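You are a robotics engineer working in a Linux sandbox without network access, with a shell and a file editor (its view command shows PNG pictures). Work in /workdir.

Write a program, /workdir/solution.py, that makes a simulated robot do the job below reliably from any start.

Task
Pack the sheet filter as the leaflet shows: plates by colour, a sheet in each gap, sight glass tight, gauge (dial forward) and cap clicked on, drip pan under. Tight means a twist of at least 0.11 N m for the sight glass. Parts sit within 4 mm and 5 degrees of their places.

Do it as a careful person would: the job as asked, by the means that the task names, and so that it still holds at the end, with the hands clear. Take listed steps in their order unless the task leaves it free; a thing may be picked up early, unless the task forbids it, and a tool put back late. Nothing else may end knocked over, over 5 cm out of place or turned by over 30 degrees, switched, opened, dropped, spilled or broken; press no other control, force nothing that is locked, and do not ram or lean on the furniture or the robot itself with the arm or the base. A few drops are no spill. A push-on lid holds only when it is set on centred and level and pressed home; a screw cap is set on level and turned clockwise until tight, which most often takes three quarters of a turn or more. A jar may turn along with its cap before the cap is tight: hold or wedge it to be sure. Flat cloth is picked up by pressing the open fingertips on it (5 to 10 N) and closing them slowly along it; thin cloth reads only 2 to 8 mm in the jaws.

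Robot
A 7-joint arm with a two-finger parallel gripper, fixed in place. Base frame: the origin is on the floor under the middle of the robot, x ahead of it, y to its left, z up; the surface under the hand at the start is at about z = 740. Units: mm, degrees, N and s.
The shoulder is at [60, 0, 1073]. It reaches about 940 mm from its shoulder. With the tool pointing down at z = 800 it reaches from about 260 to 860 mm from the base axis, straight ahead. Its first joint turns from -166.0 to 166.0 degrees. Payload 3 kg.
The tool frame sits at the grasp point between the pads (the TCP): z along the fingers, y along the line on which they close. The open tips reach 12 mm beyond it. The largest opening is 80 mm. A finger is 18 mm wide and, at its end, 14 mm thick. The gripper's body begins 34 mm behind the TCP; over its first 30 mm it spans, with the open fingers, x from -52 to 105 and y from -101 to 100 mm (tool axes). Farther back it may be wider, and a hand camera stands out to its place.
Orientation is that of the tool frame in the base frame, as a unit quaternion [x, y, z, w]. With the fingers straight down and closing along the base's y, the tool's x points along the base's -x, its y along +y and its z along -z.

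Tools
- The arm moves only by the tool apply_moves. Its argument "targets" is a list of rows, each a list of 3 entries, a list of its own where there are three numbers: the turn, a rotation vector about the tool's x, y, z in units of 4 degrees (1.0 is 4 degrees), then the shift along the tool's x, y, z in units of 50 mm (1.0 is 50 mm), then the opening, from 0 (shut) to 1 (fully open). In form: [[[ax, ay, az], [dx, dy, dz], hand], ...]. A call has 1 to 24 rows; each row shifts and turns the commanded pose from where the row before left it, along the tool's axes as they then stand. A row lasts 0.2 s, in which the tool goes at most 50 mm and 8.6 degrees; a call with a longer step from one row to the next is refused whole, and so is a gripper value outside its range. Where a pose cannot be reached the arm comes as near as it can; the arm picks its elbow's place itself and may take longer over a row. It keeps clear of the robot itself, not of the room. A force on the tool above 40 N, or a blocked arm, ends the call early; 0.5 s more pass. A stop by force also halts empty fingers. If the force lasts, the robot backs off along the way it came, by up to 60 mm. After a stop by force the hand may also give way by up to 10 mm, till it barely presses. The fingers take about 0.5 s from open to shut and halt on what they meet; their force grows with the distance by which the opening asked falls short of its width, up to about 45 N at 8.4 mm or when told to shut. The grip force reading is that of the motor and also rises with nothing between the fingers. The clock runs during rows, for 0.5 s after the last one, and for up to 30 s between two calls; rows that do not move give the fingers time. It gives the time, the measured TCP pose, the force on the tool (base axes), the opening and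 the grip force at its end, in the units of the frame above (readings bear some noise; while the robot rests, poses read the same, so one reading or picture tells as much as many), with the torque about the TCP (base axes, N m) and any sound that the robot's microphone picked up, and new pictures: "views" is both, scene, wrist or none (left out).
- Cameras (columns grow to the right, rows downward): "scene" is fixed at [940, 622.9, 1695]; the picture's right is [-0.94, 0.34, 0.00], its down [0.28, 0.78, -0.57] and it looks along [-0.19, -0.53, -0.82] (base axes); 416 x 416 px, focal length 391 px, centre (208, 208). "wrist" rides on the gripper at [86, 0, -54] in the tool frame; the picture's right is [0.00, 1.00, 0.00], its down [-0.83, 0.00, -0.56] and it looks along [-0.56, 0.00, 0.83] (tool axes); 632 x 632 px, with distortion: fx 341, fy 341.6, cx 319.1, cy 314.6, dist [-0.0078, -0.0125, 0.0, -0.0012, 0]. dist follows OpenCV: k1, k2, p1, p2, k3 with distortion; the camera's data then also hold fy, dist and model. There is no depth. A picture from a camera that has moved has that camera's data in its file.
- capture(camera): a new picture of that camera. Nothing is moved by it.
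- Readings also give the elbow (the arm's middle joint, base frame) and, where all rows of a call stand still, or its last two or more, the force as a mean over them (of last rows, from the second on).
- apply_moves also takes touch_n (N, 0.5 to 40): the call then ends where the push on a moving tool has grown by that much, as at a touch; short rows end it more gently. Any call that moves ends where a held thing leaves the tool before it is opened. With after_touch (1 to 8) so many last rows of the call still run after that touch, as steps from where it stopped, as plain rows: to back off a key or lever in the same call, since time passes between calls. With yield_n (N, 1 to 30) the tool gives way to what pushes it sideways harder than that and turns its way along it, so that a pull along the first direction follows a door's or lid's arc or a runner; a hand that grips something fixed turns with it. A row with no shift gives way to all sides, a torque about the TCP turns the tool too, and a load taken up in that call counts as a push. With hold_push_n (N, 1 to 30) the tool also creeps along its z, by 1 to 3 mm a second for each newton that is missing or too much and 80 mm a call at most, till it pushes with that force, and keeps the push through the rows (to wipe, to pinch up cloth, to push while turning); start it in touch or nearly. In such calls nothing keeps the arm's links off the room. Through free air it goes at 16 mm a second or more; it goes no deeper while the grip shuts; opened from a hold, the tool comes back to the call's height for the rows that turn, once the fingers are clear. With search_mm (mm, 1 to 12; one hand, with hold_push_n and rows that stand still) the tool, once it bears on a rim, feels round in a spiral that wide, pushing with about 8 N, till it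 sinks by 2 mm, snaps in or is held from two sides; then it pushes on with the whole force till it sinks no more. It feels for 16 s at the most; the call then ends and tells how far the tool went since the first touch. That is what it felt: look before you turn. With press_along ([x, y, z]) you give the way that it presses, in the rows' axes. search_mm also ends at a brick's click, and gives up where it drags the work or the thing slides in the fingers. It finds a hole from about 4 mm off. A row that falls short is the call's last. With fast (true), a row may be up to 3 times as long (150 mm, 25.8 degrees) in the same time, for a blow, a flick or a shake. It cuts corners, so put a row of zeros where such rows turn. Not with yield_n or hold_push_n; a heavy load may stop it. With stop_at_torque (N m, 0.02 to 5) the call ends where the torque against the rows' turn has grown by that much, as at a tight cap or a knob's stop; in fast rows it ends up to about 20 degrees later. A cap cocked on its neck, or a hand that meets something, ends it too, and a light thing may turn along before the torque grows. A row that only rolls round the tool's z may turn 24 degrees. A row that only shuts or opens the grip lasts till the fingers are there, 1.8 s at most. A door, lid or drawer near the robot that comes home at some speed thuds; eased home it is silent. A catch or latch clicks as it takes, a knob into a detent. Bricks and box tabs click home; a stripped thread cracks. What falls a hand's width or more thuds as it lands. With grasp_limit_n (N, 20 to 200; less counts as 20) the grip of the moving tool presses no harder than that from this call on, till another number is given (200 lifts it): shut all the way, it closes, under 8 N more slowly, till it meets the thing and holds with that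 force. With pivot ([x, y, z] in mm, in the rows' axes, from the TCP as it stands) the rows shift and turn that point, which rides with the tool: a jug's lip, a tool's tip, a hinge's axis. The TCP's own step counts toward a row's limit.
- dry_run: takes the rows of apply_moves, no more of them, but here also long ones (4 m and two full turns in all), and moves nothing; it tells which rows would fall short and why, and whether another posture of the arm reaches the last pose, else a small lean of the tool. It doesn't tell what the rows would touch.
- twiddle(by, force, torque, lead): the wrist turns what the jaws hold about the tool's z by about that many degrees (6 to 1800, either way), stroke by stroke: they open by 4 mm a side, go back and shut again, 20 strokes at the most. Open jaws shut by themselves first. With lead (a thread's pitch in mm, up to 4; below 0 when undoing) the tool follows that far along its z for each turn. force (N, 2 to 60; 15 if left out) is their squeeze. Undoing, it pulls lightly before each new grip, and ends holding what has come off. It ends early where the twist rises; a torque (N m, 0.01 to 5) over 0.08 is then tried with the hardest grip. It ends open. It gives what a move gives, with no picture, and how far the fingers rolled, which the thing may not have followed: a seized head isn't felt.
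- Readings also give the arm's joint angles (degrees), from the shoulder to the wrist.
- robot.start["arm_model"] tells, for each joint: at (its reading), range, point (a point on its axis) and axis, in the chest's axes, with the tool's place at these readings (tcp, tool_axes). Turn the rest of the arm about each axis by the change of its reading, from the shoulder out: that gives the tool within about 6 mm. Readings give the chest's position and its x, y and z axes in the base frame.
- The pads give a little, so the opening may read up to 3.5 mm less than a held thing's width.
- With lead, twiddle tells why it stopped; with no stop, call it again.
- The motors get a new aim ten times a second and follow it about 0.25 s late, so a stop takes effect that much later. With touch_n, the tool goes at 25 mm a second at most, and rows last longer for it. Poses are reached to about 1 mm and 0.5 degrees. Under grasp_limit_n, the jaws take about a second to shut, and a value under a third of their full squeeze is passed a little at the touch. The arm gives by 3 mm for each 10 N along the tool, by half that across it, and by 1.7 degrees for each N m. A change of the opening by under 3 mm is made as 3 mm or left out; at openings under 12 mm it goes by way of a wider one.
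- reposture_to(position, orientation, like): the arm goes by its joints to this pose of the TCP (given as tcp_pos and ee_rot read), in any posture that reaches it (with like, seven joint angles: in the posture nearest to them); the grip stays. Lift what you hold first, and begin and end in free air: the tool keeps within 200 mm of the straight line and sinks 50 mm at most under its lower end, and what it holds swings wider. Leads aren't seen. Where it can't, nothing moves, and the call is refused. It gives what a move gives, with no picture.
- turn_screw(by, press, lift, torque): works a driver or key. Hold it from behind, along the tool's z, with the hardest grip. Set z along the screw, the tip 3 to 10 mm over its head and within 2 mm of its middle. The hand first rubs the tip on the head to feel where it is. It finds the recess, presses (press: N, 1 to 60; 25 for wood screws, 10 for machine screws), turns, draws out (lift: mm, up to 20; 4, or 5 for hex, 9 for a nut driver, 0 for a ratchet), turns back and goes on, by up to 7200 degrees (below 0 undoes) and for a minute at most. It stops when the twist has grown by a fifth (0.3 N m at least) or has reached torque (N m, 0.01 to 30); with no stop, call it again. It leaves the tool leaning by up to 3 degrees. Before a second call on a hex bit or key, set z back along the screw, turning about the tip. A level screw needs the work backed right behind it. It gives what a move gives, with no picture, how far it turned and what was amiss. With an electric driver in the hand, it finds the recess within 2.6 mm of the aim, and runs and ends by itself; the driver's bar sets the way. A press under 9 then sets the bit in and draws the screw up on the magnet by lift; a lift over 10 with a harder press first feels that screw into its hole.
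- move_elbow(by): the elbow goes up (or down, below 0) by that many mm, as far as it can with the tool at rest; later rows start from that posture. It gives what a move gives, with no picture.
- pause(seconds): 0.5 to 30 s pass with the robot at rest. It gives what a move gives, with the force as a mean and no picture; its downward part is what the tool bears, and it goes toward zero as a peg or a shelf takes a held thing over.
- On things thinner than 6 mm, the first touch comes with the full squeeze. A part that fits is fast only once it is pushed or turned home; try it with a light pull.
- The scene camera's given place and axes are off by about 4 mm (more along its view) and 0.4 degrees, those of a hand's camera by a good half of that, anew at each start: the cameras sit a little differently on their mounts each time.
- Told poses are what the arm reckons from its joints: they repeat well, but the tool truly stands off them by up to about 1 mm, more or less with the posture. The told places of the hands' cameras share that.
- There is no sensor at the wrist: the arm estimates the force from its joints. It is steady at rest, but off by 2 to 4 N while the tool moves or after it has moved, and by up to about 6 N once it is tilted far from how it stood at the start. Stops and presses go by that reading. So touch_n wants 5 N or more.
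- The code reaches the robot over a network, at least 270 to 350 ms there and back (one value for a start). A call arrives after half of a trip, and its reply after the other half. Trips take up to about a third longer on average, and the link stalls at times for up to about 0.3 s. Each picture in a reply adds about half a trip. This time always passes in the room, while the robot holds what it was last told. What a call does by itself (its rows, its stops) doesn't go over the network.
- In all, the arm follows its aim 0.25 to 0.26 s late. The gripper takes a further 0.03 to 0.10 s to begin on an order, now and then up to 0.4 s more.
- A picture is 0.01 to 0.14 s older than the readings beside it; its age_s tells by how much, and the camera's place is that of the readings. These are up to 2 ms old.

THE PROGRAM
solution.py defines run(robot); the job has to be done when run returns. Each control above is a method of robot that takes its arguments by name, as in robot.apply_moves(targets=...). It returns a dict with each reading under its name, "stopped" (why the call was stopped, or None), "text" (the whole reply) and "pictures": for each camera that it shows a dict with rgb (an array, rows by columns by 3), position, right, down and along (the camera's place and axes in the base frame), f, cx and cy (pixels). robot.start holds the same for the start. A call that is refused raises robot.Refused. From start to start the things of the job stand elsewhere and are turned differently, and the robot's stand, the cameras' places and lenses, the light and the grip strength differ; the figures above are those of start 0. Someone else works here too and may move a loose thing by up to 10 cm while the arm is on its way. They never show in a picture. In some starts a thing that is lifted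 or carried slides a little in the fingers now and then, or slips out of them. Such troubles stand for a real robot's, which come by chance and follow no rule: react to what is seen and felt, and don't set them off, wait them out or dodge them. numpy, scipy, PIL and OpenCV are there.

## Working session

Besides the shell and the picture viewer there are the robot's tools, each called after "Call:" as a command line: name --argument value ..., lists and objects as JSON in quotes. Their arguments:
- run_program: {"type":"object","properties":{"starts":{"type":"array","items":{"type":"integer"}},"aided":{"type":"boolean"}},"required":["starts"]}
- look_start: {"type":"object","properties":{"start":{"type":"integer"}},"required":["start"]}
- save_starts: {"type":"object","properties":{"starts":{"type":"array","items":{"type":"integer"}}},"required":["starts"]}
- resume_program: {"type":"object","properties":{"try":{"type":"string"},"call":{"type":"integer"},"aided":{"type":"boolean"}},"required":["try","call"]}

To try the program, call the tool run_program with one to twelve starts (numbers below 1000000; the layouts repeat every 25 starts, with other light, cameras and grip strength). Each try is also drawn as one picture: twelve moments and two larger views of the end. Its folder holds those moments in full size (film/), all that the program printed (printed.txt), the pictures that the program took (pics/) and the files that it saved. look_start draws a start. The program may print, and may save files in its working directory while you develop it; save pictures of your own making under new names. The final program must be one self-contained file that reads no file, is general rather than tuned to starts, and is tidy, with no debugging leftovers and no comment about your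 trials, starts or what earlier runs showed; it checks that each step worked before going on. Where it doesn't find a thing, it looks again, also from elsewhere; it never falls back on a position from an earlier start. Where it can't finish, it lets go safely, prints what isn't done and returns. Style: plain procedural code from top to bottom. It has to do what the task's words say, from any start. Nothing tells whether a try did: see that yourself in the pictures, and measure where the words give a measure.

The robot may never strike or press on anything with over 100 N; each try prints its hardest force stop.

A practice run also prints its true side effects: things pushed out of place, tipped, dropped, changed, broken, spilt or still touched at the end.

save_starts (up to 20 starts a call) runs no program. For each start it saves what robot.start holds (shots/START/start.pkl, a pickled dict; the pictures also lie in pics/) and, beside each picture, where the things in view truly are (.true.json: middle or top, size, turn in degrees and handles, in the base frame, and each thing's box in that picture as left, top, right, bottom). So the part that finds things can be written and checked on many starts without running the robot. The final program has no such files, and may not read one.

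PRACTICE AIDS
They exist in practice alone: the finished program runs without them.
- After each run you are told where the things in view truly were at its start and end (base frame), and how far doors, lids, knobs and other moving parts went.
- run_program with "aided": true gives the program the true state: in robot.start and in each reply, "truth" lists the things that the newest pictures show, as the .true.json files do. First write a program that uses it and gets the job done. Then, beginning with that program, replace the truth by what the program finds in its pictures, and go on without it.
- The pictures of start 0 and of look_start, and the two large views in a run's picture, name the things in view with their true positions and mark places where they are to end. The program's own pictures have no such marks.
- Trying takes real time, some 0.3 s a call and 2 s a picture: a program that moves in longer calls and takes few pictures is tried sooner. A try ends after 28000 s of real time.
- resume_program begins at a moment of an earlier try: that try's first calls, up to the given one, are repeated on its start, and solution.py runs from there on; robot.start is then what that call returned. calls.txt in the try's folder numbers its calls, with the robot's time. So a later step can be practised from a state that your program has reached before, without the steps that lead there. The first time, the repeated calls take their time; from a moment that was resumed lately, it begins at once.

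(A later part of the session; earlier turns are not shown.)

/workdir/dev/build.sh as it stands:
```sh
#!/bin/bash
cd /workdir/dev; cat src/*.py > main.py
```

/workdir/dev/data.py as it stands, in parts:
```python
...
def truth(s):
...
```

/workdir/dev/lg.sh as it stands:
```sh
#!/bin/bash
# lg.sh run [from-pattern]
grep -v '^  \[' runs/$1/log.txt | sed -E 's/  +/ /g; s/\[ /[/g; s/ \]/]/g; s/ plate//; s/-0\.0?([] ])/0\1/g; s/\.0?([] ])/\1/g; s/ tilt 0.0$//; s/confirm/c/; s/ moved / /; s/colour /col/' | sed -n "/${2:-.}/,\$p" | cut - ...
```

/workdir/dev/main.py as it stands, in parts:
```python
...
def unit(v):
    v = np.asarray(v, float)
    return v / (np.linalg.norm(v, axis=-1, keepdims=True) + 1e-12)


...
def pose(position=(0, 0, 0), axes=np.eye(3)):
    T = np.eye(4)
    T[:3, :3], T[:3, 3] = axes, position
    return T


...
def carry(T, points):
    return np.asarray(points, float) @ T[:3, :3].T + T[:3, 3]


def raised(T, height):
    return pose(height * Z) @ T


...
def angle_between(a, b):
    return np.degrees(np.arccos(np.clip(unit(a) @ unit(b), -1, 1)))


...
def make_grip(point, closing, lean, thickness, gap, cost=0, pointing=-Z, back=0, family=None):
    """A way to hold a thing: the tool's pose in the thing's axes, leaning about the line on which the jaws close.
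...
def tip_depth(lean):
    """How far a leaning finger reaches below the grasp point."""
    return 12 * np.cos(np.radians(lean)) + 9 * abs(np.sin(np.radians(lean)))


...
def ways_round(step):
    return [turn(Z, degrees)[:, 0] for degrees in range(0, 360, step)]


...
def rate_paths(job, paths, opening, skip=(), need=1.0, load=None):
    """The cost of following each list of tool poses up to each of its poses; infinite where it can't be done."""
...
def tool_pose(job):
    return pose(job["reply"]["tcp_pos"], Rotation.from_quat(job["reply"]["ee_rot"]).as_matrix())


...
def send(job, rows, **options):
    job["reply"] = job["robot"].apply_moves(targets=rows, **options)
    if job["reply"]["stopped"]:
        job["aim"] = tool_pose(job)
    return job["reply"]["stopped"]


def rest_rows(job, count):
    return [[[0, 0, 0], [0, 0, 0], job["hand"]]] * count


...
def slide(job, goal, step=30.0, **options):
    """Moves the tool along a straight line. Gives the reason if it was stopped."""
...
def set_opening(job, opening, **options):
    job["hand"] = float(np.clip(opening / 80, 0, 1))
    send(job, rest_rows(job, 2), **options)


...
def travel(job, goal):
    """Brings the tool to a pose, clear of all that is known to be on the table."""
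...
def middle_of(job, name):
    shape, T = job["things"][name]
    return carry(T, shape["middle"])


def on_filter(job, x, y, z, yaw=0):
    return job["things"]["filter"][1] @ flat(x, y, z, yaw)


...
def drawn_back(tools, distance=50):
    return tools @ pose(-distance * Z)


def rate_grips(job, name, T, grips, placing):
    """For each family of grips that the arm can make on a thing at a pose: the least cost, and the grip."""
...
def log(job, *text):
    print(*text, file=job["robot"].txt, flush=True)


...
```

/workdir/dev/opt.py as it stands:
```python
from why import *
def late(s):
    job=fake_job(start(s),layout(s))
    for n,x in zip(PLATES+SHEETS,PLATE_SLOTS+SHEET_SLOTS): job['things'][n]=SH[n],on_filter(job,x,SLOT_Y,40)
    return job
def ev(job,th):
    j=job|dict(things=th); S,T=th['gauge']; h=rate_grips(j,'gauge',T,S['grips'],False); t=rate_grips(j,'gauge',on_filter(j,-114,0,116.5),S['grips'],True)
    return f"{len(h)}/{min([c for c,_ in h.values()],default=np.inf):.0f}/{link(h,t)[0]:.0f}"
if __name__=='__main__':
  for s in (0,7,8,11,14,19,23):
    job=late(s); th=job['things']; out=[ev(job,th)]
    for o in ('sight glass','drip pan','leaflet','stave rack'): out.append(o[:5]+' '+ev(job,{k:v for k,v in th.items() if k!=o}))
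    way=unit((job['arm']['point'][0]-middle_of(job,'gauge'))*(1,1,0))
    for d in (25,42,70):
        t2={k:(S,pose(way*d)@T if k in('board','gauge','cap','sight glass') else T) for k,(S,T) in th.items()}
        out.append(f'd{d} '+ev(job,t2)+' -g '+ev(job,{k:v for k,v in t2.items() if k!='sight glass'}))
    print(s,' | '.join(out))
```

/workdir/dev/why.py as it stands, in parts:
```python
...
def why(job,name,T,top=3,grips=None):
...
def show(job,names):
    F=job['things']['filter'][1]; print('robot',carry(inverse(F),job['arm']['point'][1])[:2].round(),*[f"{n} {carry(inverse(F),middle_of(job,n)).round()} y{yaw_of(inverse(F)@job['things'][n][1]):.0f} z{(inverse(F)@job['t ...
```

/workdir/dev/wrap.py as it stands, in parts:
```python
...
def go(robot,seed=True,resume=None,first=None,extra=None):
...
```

```bash
cd /workdir/dev; cat > t.py <<'EOF'
from opt import *
for s in (11,14,19,23):
    job=late(s); show(job,['gauge','drip pan','board']); why(job,'gauge',job['things']['gauge'][1],6); print(truth(s)['pressure gauge'][0])
EOF
python3 t.py; ls ../shots/11/pics ../runs | tr '\n' ' '
```

```text
robot [-142.  646.] gauge [314. -84.  16.] y-31 z[-0.5 -0.9 -0. ] drip pan [ 219. -132.   15.] y-5 z[0. 0. 1.] board [377. -26.  12.] y-19 z[0. 0. 1.]
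   gauge reach 68 clear 0
      -10.9 sight glass tilt 26 lean 110 [-3. 11. 49.] q4 46
      -10.9 sight glass tilt 26 lean 110 [-3. 11. 49.] q4 46
      -11.1 leaflet tilt 25 lean 110 [-3. 11. 49.] q4 43
      -11.2 leaflet tilt 25 lean 110 [-3. 11. 49.] q4 43
      -14.2 leaflet tilt 26 lean 110 [-2.  7. 51.] q4 43
      -14.4 leaflet tilt 26 lean 110 [-2.  7. 51.] q4 43
{'name': 'pressure gauge', 'centre': [899.0, -193.0, 756.0], 'size': [50.0, 22.0, 77.0], 'yaw': 15.0, 'tilt': 92, 'foot_top_z': [739.0, 774.0], 'box': [274, 327, 307, 352]}
robot [-143.  545.] gauge [ 399. -167.   19.] y-173 z[-0.1  1.   0. ] drip pan [ 167. -128.   15.] y-35 z[0. 0. 1.] board [ 376. -113.   12.] y-1 z[0. 0. 1.]
   gauge reach 50 clear 0
      -21.8 sight glass tilt 70 lean 20 [ 0.  4. 63.] q4 44
      -22.8 sight glass tilt 40 lean 50 [ 3.  5. 55.] q4 45
      -22.9 sight glass tilt 40 lean 50 [ 3.  5. 55.] q4 45
      -24.9 sight glass tilt 60 lean 30 [ 7.  6. 60.] q4 46
      -25.0 sight glass tilt 40 lean 50 [ 1.  2. 53.] q4 41
      -25.0 sight glass tilt 40 lean 50 [ 1.  2. 53.] q4 40
{'name': 'pressure gauge', 'centre': [946.0, -122.0, 759.0], 'size': [50.0, 22.0, 77.0], 'yaw': -128.0, 'tilt': 90, 'foot_top_z': [748.0, 770.0], 'box': [252, 323, 275, 349]}
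robot [-135.  628.] gauge [274.  66.  24.] y120 z[ 0.5 -0.8  0.2] drip pan [194. -65.  15.] y-2 z[0. 0. 1.] board [380. -36.  12.] y-27 z[0. 0. 1.]
   gauge reach 38 clear 3
      11.5 drip pan tilt 21 lean 60 [ 2.  0. 53.] q4 51
      6.6 sight glass tilt 21 lean 60 [ 2.  0. 53.] q4 51
      2.3 leaflet tilt 6 lean 75 [ 2.  0. 53.] q4 79
      -2.4 leaflet tilt 6 lean 75 [ 2.  0. 53.] q4 79
      -18.2 filter tilt 64 lean 60 [ 1.  2. 53.] q4 42
      -19.5 filter tilt 64 lean 60 [ 3.  6. 54.] q4 41
{'name': 'pressure gauge', 'centre': [622.0, 409.0, 764.0], 'size': [50.0, 22.0, 77.0], 'yaw': -148.0, 'tilt': 85, 'foot_top_z': [735.0, 792.0], 'box': [218, 181, 246, 200]}
robot [-134. -602.] gauge [ 315. -118.   16.] y174 z[0.1 1.  0.1] drip pan [ 184. -116.   15.] y15 z[0. 0. 1.] board [346. -52.  12.] y9 z[0. 0. 1.]
   gauge reach 452 clear 61
      8.9 sight glass tilt 9 lean 90 [ 0. 12. 52.] q4 103
      8.7 board tilt 13 lean 100 [-1. 12. 50.] q4 107
      8.7 board tilt 13 lean 100 [-1. 12. 50.] q4 107
      8.1 floor tilt 20 lean 110 [-3. 11. 49.] q4 104
      8.1 floor tilt 20 lean 110 [-3. 11. 49.] q4 104
      7.2 board tilt 22 lean 110 [-2. 11. 48.] q4 106
{'name': 'pressure gauge', 'centre': [544.0, -449.0, 756.0], 'size': [50.0, 22.0, 77.0], 'yaw': 83.0, 'tilt': 86, 'foot_top_z': [737.0, 775.0], 'box': [227, 329, 259, 353]}
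../runs: 002_start1 004_start2 005_start2 006_start9 007_start0 007_start1 007_start7 008_start10 008_start11 008_start12 008_start13 008_start2 008_start3 008_start4 008_start5 008_start6 008_start8 008_start9 009_start14 009_start15 009_start16 009_start17 009_start18 009_start19 009_start20 009_start21 009_start22 009_start23 009_start24 010_start4 011_start4 012_start4 013_start4 014_start4 015_start0 016_start0 016_start12 016_start19 016_start2 016_start24 017_start11 017_start2 017_start23 017_start9 018_start4 019_start0 019_start1 019_start14 019_start3 019_start5 019_start9 020_start0 020_start1 020_start14 020_start3 020_start5 020_start9 021_start0 022_start0 022_start14 022_start2  ../shots/11/pics: 000_scene.json 000_scene.png 000_scene.true.json 000_wrist.json 000_wrist.png 000_wrist.true.json 
```

```bash
cd /workdir/dev; cat > dragx.py <<'EOF'
from main import *
import main
def drag_options(job,name,spots,shift,opening=6,skip=()):
    T=job['things'][name][1]
    G=[make_grip(np.add(p,tip_depth(lean)*Z),way,lean,0,opening) for p in spots for way in ways_round(20) for lean in (0,15,30,45)]
    tools=np.array([g['pose'] for g in G]); paths=np.stack([drawn_back(tools),tools,pose(shift/2)@tools,pose(shift)@tools],1)
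    cost=rate_paths(job,paths,opening,(name,*skip))[:,-1]+[0.6*g['lean'] for g in G]
    return cost,G
def drag(job,name,spots,shift,force=8):
    cost,G=drag_options(job,name,spots,shift); g=G[cost.argmin()]; log(job,'drag',name,cost.min(),g['lean'],shift.round())
    set_opening(job,6); travel(job,drawn_back(g['pose'])); slide(job,raised(g['pose'],6))
    send(job,rest_rows(job,6),hold_push_n=force,press_along=(-job['aim'][2,:3]).tolist()); job['aim']=tool_pose(job)
    slide(job,pose(shift)@job['aim'],4,hold_push_n=force,press_along=(-job['aim'][2,:3]).tolist()); job['aim']=tool_pose(job)
    slide(job,drawn_back(job['aim']))
def toward(job,name): return unit((job['arm']['point'][0]-middle_of(job,name))*(1,1,0))
def experiment(job,s,dry=False):
    f=(lambda *a:print(s,a[1],np.sort(drag_options(*a)[0])[[0,5,20]].round())) if dry else drag
    if s in (0,7,14): f(job,'board',carry(job['things']['board'][1],[(x,y,8) for x in (-15,0,15) for y in (25,40,55,92)]),42*toward(job,'gauge'))
    if s in (11,19): f(job,'gauge',carry(job['things']['gauge'][1],[52*Z])+11*Z+np.array([[0],[10]])*toward(job,'gauge'),50*on_filter(job,0,0,0)[:3,:3]@unit((-.2,1,0)))
    if s in (2,8): f(job,'sheet holder',carry(job['things']['sheet holder'][1],[(x,0,34) for x in (-57,-19,19,57)]),-30*on_filter(job,0,0,0)[:3,0])
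EOF
cat > t.py <<'EOF'
from opt import *
import dragx
for s in (0,7,14,11,2,8): dragx.experiment(late(s),s,True)
EOF
python3 t.py
```

```text
0 board [22. 80. inf]
7 board [inf inf inf]
14 board [12. 24. 56.]
11 gauge [62. inf inf]
2 sheet holder [ 3.  3. 10.]
8 sheet holder [14. 22. 35.]
```

```bash
cd /workdir; dev/build.sh; cat > solution.py <<'EOF'
import sys,os; sys.path.insert(0,'/workdir/dev')
from wrap import *
import dragx
def run(robot):
    s=int(os.getcwd().split('start')[-1].split('_')[0])
    go(robot,first='none',extra=lambda job:dragx.experiment(job,s))
EOF
```

```text
(no output)
```

Call:
run_program --starts '[0,11,2]'

```text
start 0: the program ran to its end; ended at 16 s after 6 calls; force stops 0; side effects: none; picture: runs/023_start0/film.png
truly, at the start (base frame, mm): inlet plate middle [532.0, -252.0, 813.0], turned 98.0 degrees; outlet plate middle [518.0, -153.0, 813.0], turned 98.0 degrees; inlet plate middle [525.0, -203.0, 813.0], turned 98.0 degrees; outlet plate middle [510.0, -104.0, 813.0], turned 98.0 degrees; filter sheet middle [809.0, -257.0, 810.0], turned 77.0 degrees; filter sheet middle [818.0, -220.0, 810.0], turned 77.0 degrees; filter sheet middle [826.0, -183.0, 810.0], turned 77.0 degrees; filter sheet middle [834.0, -146.0, 810.0], turned 77.0 degrees; filter sheet middle [842.0, -109.0, 810.0], turned 77.0 degrees; drip pan middle [791.0, 313.0, 755.0], turned 76.0 degrees; pressure gauge middle [838.0, 453.0, 790.0], turned 76.0 degrees; sight glass middle [775.0, 454.0, 763.0], turned 151.0 degrees; vent cap middle [695.0, 489.0, 757.0], turned 76.0 degrees; leaflet middle [450.0, 321.0, 873.0], turned 92.0 degrees; oak stave middle [652.0, 581.0, 800.0], turned 90.0 degrees
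truly, at the end (base frame, mm): inlet plate middle [532.0, -252.0, 813.0], turned 98.0 degrees; outlet plate middle [518.0, -153.0, 813.0], turned 98.0 degrees; inlet plate middle [525.0, -203.0, 813.0], turned 98.0 degrees; outlet plate middle [510.0, -104.0, 813.0], turned 98.0 degrees; filter sheet middle [809.0, -257.0, 810.0], turned 77.0 degrees; filter sheet middle [818.0, -220.0, 810.0], turned 77.0 degrees; filter sheet middle [826.0, -183.0, 810.0], turned 77.0 degrees; filter sheet middle [834.0, -146.0, 810.0], turned 77.0 degrees; filter sheet middle [842.0, -109.0, 810.0], turned 77.0 degrees; drip pan middle [791.0, 313.0, 755.0], turned 76.0 degrees; pressure gauge middle [803.0, 434.0, 790.0], turned 76.0 degrees; sight glass middle [740.0, 434.0, 763.0], turned 151.0 degrees; vent cap middle [660.0, 469.0, 757.0], turned 76.0 degrees; fittings board middle [733.0, 451.0, 752.0], turned 76.0 degrees; oak stave middle [652.0, 581.0, 800.0], turned 90.0 degrees; oak stave middle [732.0, 581.0, 800.0], turned 90.0 degrees
The filter is packed.
7

start 11: the program ran to its end; ended at 112 s after 38 calls; force stops 0; side effects: none; picture: runs/023_start11/film.png
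truly, at the start (base frame, mm): inlet plate middle [342.0, -487.0, 813.0], turned 74.0 degrees; outlet plate middle [370.0, -391.0, 813.0], turned 74.0 degrees; inlet plate middle [356.0, -439.0, 813.0], turned 74.0 degrees; outlet plate middle [384.0, -343.0, 813.0], turned 74.0 degrees; filter sheet middle [523.0, -641.0, 810.0], turned 61.0 degrees; filter sheet middle [541.0, -608.0, 810.0], turned 61.0 degrees; filter sheet middle [560.0, -575.0, 810.0], turned 61.0 degrees; filter sheet middle [578.0, -542.0, 810.0], turned 61.0 degrees; filter sheet middle [597.0, -508.0, 810.0], turned 61.0 degrees; drip pan middle [866.0, -295.0, 755.0], turned 40.0 degrees; pressure gauge middle [899.0, -193.0, 756.0], turned 15.0 degrees; sight glass middle [900.0, -103.0, 787.0], turned 26.0 degrees; vent cap middle [860.0, -58.0, 757.0], turned -53.0 degrees; leaflet middle [590.0, -93.0, 873.0], turned 46.0 degrees
truly, at the end (base frame, mm): inlet plate middle [342.0, -487.0, 813.0], turned 74.0 degrees; outlet plate middle [370.0, -391.0, 813.0], turned 74.0 degrees; inlet plate middle [356.0, -439.0, 813.0], turned 74.0 degrees; outlet plate middle [384.0, -343.0, 813.0], turned 74.0 degrees; filter sheet middle [523.0, -641.0, 810.0], turned 61.0 degrees; filter sheet middle [541.0, -608.0, 810.0], turned 61.0 degrees; filter sheet middle [560.0, -575.0, 810.0], turned 61.0 degrees; filter sheet middle [578.0, -542.0, 810.0], turned 61.0 degrees; filter sheet middle [597.0, -508.0, 810.0], turned 61.0 degrees; drip pan middle [865.0, -296.0, 755.0], turned 42.0 degrees; pressure gauge middle [862.0, -170.0, 751.0], turned 18.0 degrees; sight glass middle [901.0, -104.0, 787.0], turned 26.0 degrees; vent cap middle [861.0, -59.0, 757.0], turned -53.0 degrees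; fittings board middle [903.0, -108.0, 752.0], turned 26.0 degrees; oak stave middle [999.0, -36.0, 800.0], turned 45.0 degrees; leaflet middle [590.0, -93.0, 873.0], turned 46.0 degrees
The filter is packed.
82

start 2: the program ran to its end; ended at 2 s after 1 calls; force stops 0; side effects: none; picture: runs/023_start2/film.png
truly, at the start (base frame, mm): inlet plate middle [793.0, 357.0, 813.0], turned -90.0 degrees; outlet plate middle [794.0, 257.0, 813.0], turned -90.0 degrees; inlet plate middle [793.0, 307.0, 813.0], turned -90.0 degrees; outlet plate middle [794.0, 207.0, 813.0], turned -90.0 degrees; filter sheet middle [496.0, 279.0, 810.0], turned -98.0 degrees; filter sheet middle [491.0, 242.0, 810.0], turned -98.0 degrees; filter sheet middle [486.0, 204.0, 810.0], turned -98.0 degrees; filter sheet middle [481.0, 166.0, 810.0], turned -98.0 degrees; filter sheet middle [476.0, 129.0, 810.0], turned -98.0 degrees; drip pan middle [636.0, -99.0, 755.0], turned -95.0 degrees; pressure gauge middle [607.0, -215.0, 790.0], turned -108.0 degrees; sight glass middle [701.0, -240.0, 764.0], turned -13.0 degrees; vent cap middle [747.0, -261.0, 757.0], turned -108.0 degrees; sheet holder middle [486.0, 204.0, 757.0], turned -98.0 degrees
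truly, at the end (base frame, mm): inlet plate middle [793.0, 357.0, 813.0], turned -90.0 degrees; outlet plate middle [794.0, 257.0, 813.0], turned -90.0 degrees; inlet plate middle [793.0, 307.0, 813.0], turned -90.0 degrees; outlet plate middle [794.0, 207.0, 813.0], turned -90.0 degrees; filter sheet middle [496.0, 279.0, 810.0], turned -98.0 degrees; filter sheet middle [491.0, 242.0, 810.0], turned -98.0 degrees; filter sheet middle [486.0, 204.0, 810.0], turned -98.0 degrees; filter sheet middle [481.0, 166.0, 810.0], turned -98.0 degrees; filter sheet middle [476.0, 129.0, 810.0], turned -98.0 degrees; drip pan middle [636.0, -99.0, 755.0], turned -95.0 degrees; pressure gauge middle [607.0, -215.0, 790.0], turned -108.0 degrees; sight glass middle [701.0, -240.0, 764.0], turned -13.0 degrees; vent cap middle [747.0, -261.0, 757.0], turned -108.0 degrees; sheet holder middle [486.0, 204.0, 757.0], turned -98.0 degrees
Stopped: a pose is out of reach. Not done: first red plate, second red plate, first blue plate, second blue plate, sheet 1, sheet 2, sheet 3, sheet 4, sheet 5, gauge, sight glass, cap, drip pan.
0
```

```bash
cd /workdir; tail -8 runs/023_start0/log.txt | cut -c1-330; tail -6 runs/023_start11/log.txt | cut -c1-330; dev/lg.sh 023_start11
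```

```text
drag board 22.882717507795554 15 [-36. -21.   0.]
  [1] 1.7 apply n2  [469.4, 265.6, 1045.3] F [-0.1, 0.1, 0.0] w 5.6 0.0 q [33, -8, 0, 132, 0, 56, 33] mean force: [0.0, 0.0, -0.02]
  [2] 7.6 repos n0  [714.8, 459.8, 809.9] F [-0.7, -0.9, -0.5] w 5.6 0.0 q [35, 58, 0, 71, -2, 36, -173]
  [3] 9.0 apply n2  [725.7, 465.9, 767.8] F [0.0, 0.2, -1.2] w 5.6 0.1 q [35, 67, 0, 62, -3, 36, -173]
  [4] 11.1 apply n6 {'hold_push_n': 8, 'press_along': [-0.25881904510226783, -0.0, 0.965925826289136]} [726.1, 466.1, 762.2] F [-2.2, -3.0, 8.3] w 5.6 0.1 q [35, 68, 0, 61, -3, 36, -173] mean force: [-1.66, -2.09, 5.42]
  [5] 14.2 apply n11 {'hold_push_n': 8, 'press_along': [-0.26261558996155837, -0.0007164026182714667, 0.964900273953962]} [691.3, 445.8, 762.1] F [3.1, 1.2, 7.4] w 5.6 0.1 q [35, 59, 0, 79, -4, 27, -172]
  [6] 15.4 apply n2  [677.1, 438.6, 803.6] F [0.1, 1.0, -0.5] w 5.6 0.0 q [35, 51, 1, 86, -5, 28, -171]
  [33] 99.2 apply n2  [807.4, -174.3, 933.7] F [-0.3, 0.7, -1.1] w 6.7 0.1 q [-16, 47, 2, 69, 5, 61, -67] mean force: [-0.33, 0.65, -1.03]
  [34] 103.9 repos n0  [862.5, -222.2, 816.9] F [0.3, 0.6, -3.0] w 6.7 0.0 q [-19, 64, 0, 64, 63, 37, 84]
  [35] 105.3 apply n2  [893.2, -204.4, 787.4] F [0.5, 0.7, -1.6] w 6.7 0.0 q [-16, 75, -1, 49, 59, 38, 91]
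  [36] 107.3 apply n6 {'hold_push_n': 8, 'press_along': [-0.7071067811859921, -0.0, 0.707106781187103]} [893.9, -205.3, 780.9] F [-4.2, 2.3, 8.1] w 6.2 0.0 q [-17, 76, -1, 47, 59, 38, 90] mean force: [-2.8, 1.55, 4.87]
  [37] 110.7 apply n13 {'hold_push_n': 8, 'press_along': [-0.7111964038589422, -0.00345675264947809, 0.7029848689689052]} [853.9, -178.1, 776.8] F [1.9, 0.5, 8.8] w 6.4 0.1 q [-18, 64, 5, 69, 67, 30, 78]
  [38] 112.2 apply n2  [821.2, -195.5, 803.5] F [0.9, 1.8, -1.2] w 6.7 0.0 q [-21, 56, 5, 80, 69, 30, 74]
filter 0.44 [617.5 -355.9 740] yaw 45
leaflet 0.54 [166.9 205.1 0] yaw 1.1
plate holder 0.75 [-221.7 138 0] yaw 28.8
sheet holder 0.64 [-195.7 -114.3 0] yaw 15.9
drip pan 0.72 [218.6 -132.2 0] yaw -4.8
stave rack 0.50 [579.6 -3.1 0] yaw 0
filter 0.42 [617.4 -355.9 740] yaw 45
gauge 0.58 [334.2 -51.8 15.8] yaw -31.1 tilt 90.2
sight glass 0.52 [378.8 -21.5 8.3] yaw -48.2 tilt 0.1
board 0.45 [376.9 -26 0] yaw -18.8
cap 0.41 [382.3 38.6 8.2] yaw -45
drag gauge 65.79269239883428 45 [-42 28 0]
```

```bash
cd /workdir/dev; cat > t.py <<'EOF'
from opt import *
import dragx
job=late(7); show(job,['gauge','sight glass','cap','board'])
T=job['things']['board'][1]
G=[make_grip(np.add((x,y,8),tip_depth(lean)*Z),way,lean,0,0) for x in (-20,0,20) for y in (-40,25,40,55,70,85,98) for way in ways_round(15) for lean in (0,10,20,30,45)]
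why(job,'board',T,8,G)
out=[]
for s in range(25):
    job=late(s); r=[]
    for n in LATE:
        S,T=job['things'][n]
        if S is GLASS and angle_between(T[:3,2],Z)>20: l=unit(np.cross(Z,T[:3,2])); T=pose(T[:3,3],np.c_[l,np.cross(T[:3,2],l),T[:3,2]])
        h=rate_grips(job,n,T,S['grips'],False); r.append(f"{len(h)}/{min([c for c,_ in h.values()],default=np.inf):.0f}"); job['things'].pop(n)
    out.append(f"{s}: "+' '.join(r))
print(' | '.join(out))
EOF
python3 t.py
```

```text
robot [-193.  545.] gauge [ 336. -185.   50.] y-13 z[0. 0. 1.] sight glass [ 335. -120.   23.] y-103 z[-1.   0.2 -0.1] cap [368. -42.  17.] y-13 z[0. 0. 1.] board [ 351. -116.   12.] y167 z[0. 0. 1.]
   board reach 85 clear 33
      8.7 floor tilt 30 lean 30 [-20. -40.  23.] q4 59
      8.7 floor tilt 30 lean 30 [ 20. -40.  23.] q4 73
      8.7 floor tilt 30 lean 30 [-20. -40.  23.] q4 58
      8.7 floor tilt 30 lean 30 [-20. -40.  23.] q4 54
      8.7 floor tilt 30 lean 30 [  0. -40.  23.] q4 57
      8.7 floor tilt 30 lean 30 [ 20. -40.  23.] q4 73
      8.7 floor tilt 30 lean 30 [ 20. -40.  23.] q4 57
      8.6 floor tilt 20 lean 20 [  0. -40.  22.] q4 53
0: 0/inf 4/39 5/42 40/28 | 1: 8/61 9/3 6/34 151/21 | 2: 304/5 14/12 6/34 45/24 | 3: 206/4 12/12 6/34 42/15 | 4: 122/10 8/2 5/42 141/15 | 5: 95/30 8/4 6/34 90/22 | 6: 161/10 9/3 6/34 81/15 | 7: 0/inf 1/52 5/42 90/24 | 8: 57/56 6/24 6/42 88/24 | 9: 175/32 14/9 6/34 99/15 | 10: 69/37 8/12 6/34 152/21 | 11: 0/inf 8/28 3/55 0/inf | 12: 57/45 9/2 6/34 62/24 | 13: 202/18 11/12 6/34 86/15 | 14: 0/inf 8/23 6/42 82/22 | 15: 172/10 8/2 6/34 98/15 | 16: 175/10 9/3 6/34 174/24 | 17: 211/3 7/12 6/34 107/21 | 18: 29/34 9/2 5/42 64/15 | 19: 1/31 7/26 0/inf 30/26 | 20: 204/10 8/3 6/43 80/21 | 21: 188/12 17/12 6/34 149/21 | 22: 76/36 10/20 5/42 50/24 |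 23: 61/41 9/2 6/42 121/16 | 24: 89/40 14/24 6/42 118/24
```

```bash
cd /workdir; cat runs/0{12,13,14,18,19,20,21,22}*/log.txt | grep -o 'stopped.*' | sed -E 's/[0-9]+(\.[0-9]+)?/N/g' | cut -c1-260 | sort | uniq -c | sort -rn | head -20; grep -h twidd runs/020*/log.txt | cut -c1-60,170-400; grep -h '^in hand' runs/020*/log.txt | awk '{n=$3; if(n=="sheet"){s=$5}else if(n=="first"||n=="second"){n="plate";s=$6}else if(n=="sight"||n=="drip"){s=$5}else{s=$4}; a[n]=a[n]" "s} END{for(k in a)print k,a[k]}'
```

```text
    152 stopped in row N: the force on the tool changed by as much as was asked; the commanded pose now lies on the row's line, as far along as the tool got
     18 stopped in row N: it sank and bears again, or is held from two sides; the commanded pose is now the measured one
     13 stopped: the twist at the wrist rose to the torque asked for
      3 stopped in row N: the held thing left the tool; the commanded pose is now the measured one
      2 stopped in row N: the arm was blocked (forearm on something outside); the commanded pose is now the measured one
      1 stopped in row N: the force on the tool passed its limit at N N (the readings are from after the stop); the commanded pose is now the measured one
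  [212] 457.4 twidd n0 {'by': 720, 'force': 20, 'torque': 0.force: [-1.1, -1.36, -0.52] fingers rolled: 720.0 strokes: 6
  [213] 501.3 twidd n0 {'by': 720, 'force': 20, 'torque': 0.force: [-0.31, -1.11, -0.16] fingers rolled: 344.0 strokes: 6 stopped: the twist at the wrist rose to the torque asked for
  [214] 513.6 twidd n0 {'by': 720, 'force': 20, 'torque': 0.orce: [-0.52, -0.54, 0.41] fingers rolled: 1.0 strokes: 2 stopped: the twist at the wrist rose to the torque asked for
  [205] 414.9 twidd n0 {'by': 720, 'force': 20, 'torque': 0.force: [0.78, 0.23, -0.15] fingers rolled: 720.0 strokes: 5
  [206] 460.6 twidd n0 {'by': 720, 'force': 20, 'torque': 0.ce: [0.58, -0.25, 1.68] fingers rolled: 332.0 strokes: 5 stopped: the twist at the wrist rose to the torque asked for
  [207] 473.9 twidd n0 {'by': 720, 'force': 20, 'torque': 0.ce: [1.44, -0.03, 0.03] fingers rolled: 2.0 strokes: 2 stopped: the twist at the wrist rose to the torque asked for
  [242] 485.2 twidd n0 {'by': 720, 'force': 20, 'torque': 0.: [-0.35, -0.05, -0.01] fingers rolled: 720.0 strokes: 5
  [243] 530.5 twidd n0 {'by': 720, 'force': 20, 'torque': 0.rce: [-0.43, 0.01, -0.47] fingers rolled: 332.0 strokes: 5 stopped: the twist at the wrist rose to the torque asked for
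  [244] 543.2 twidd n0 {'by': 720, 'force': 20, 'torque': 0.ce: [-0.97, 1.02, -0.41] fingers rolled: 2.0 strokes: 2 stopped: the twist at the wrist rose to the torque asked for
gauge  0.81 0.62 0.57
cap  0.92 0.92 0.85
plate  0.90 0.90 0.90 0.88 0.90 0.91 0.92 0.86 0.89 0.90 0.86 0.88 0.97 0.85 0.84 0.85 0.86 0.86 0.86 0.86 0.84 0.95 0.91 0.94 0.93 0.92 0.93 0.93
drip  0.68 0.67 0.65 0.58 0.59
sheet  0.94 0.92 0.91 0.91 0.85 0.96 0.96 0.92 0.97 0.96 0.97 0.88 0.98 0.97 0.92 1.00 1.00 1.00 1.00 1.00 0.96 0.87 0.89 0.86 0.95 0.98 0.97 0.94 0.96 0.89 0.94
sight  0.54 0.72 0.56 0.72 0.63
```

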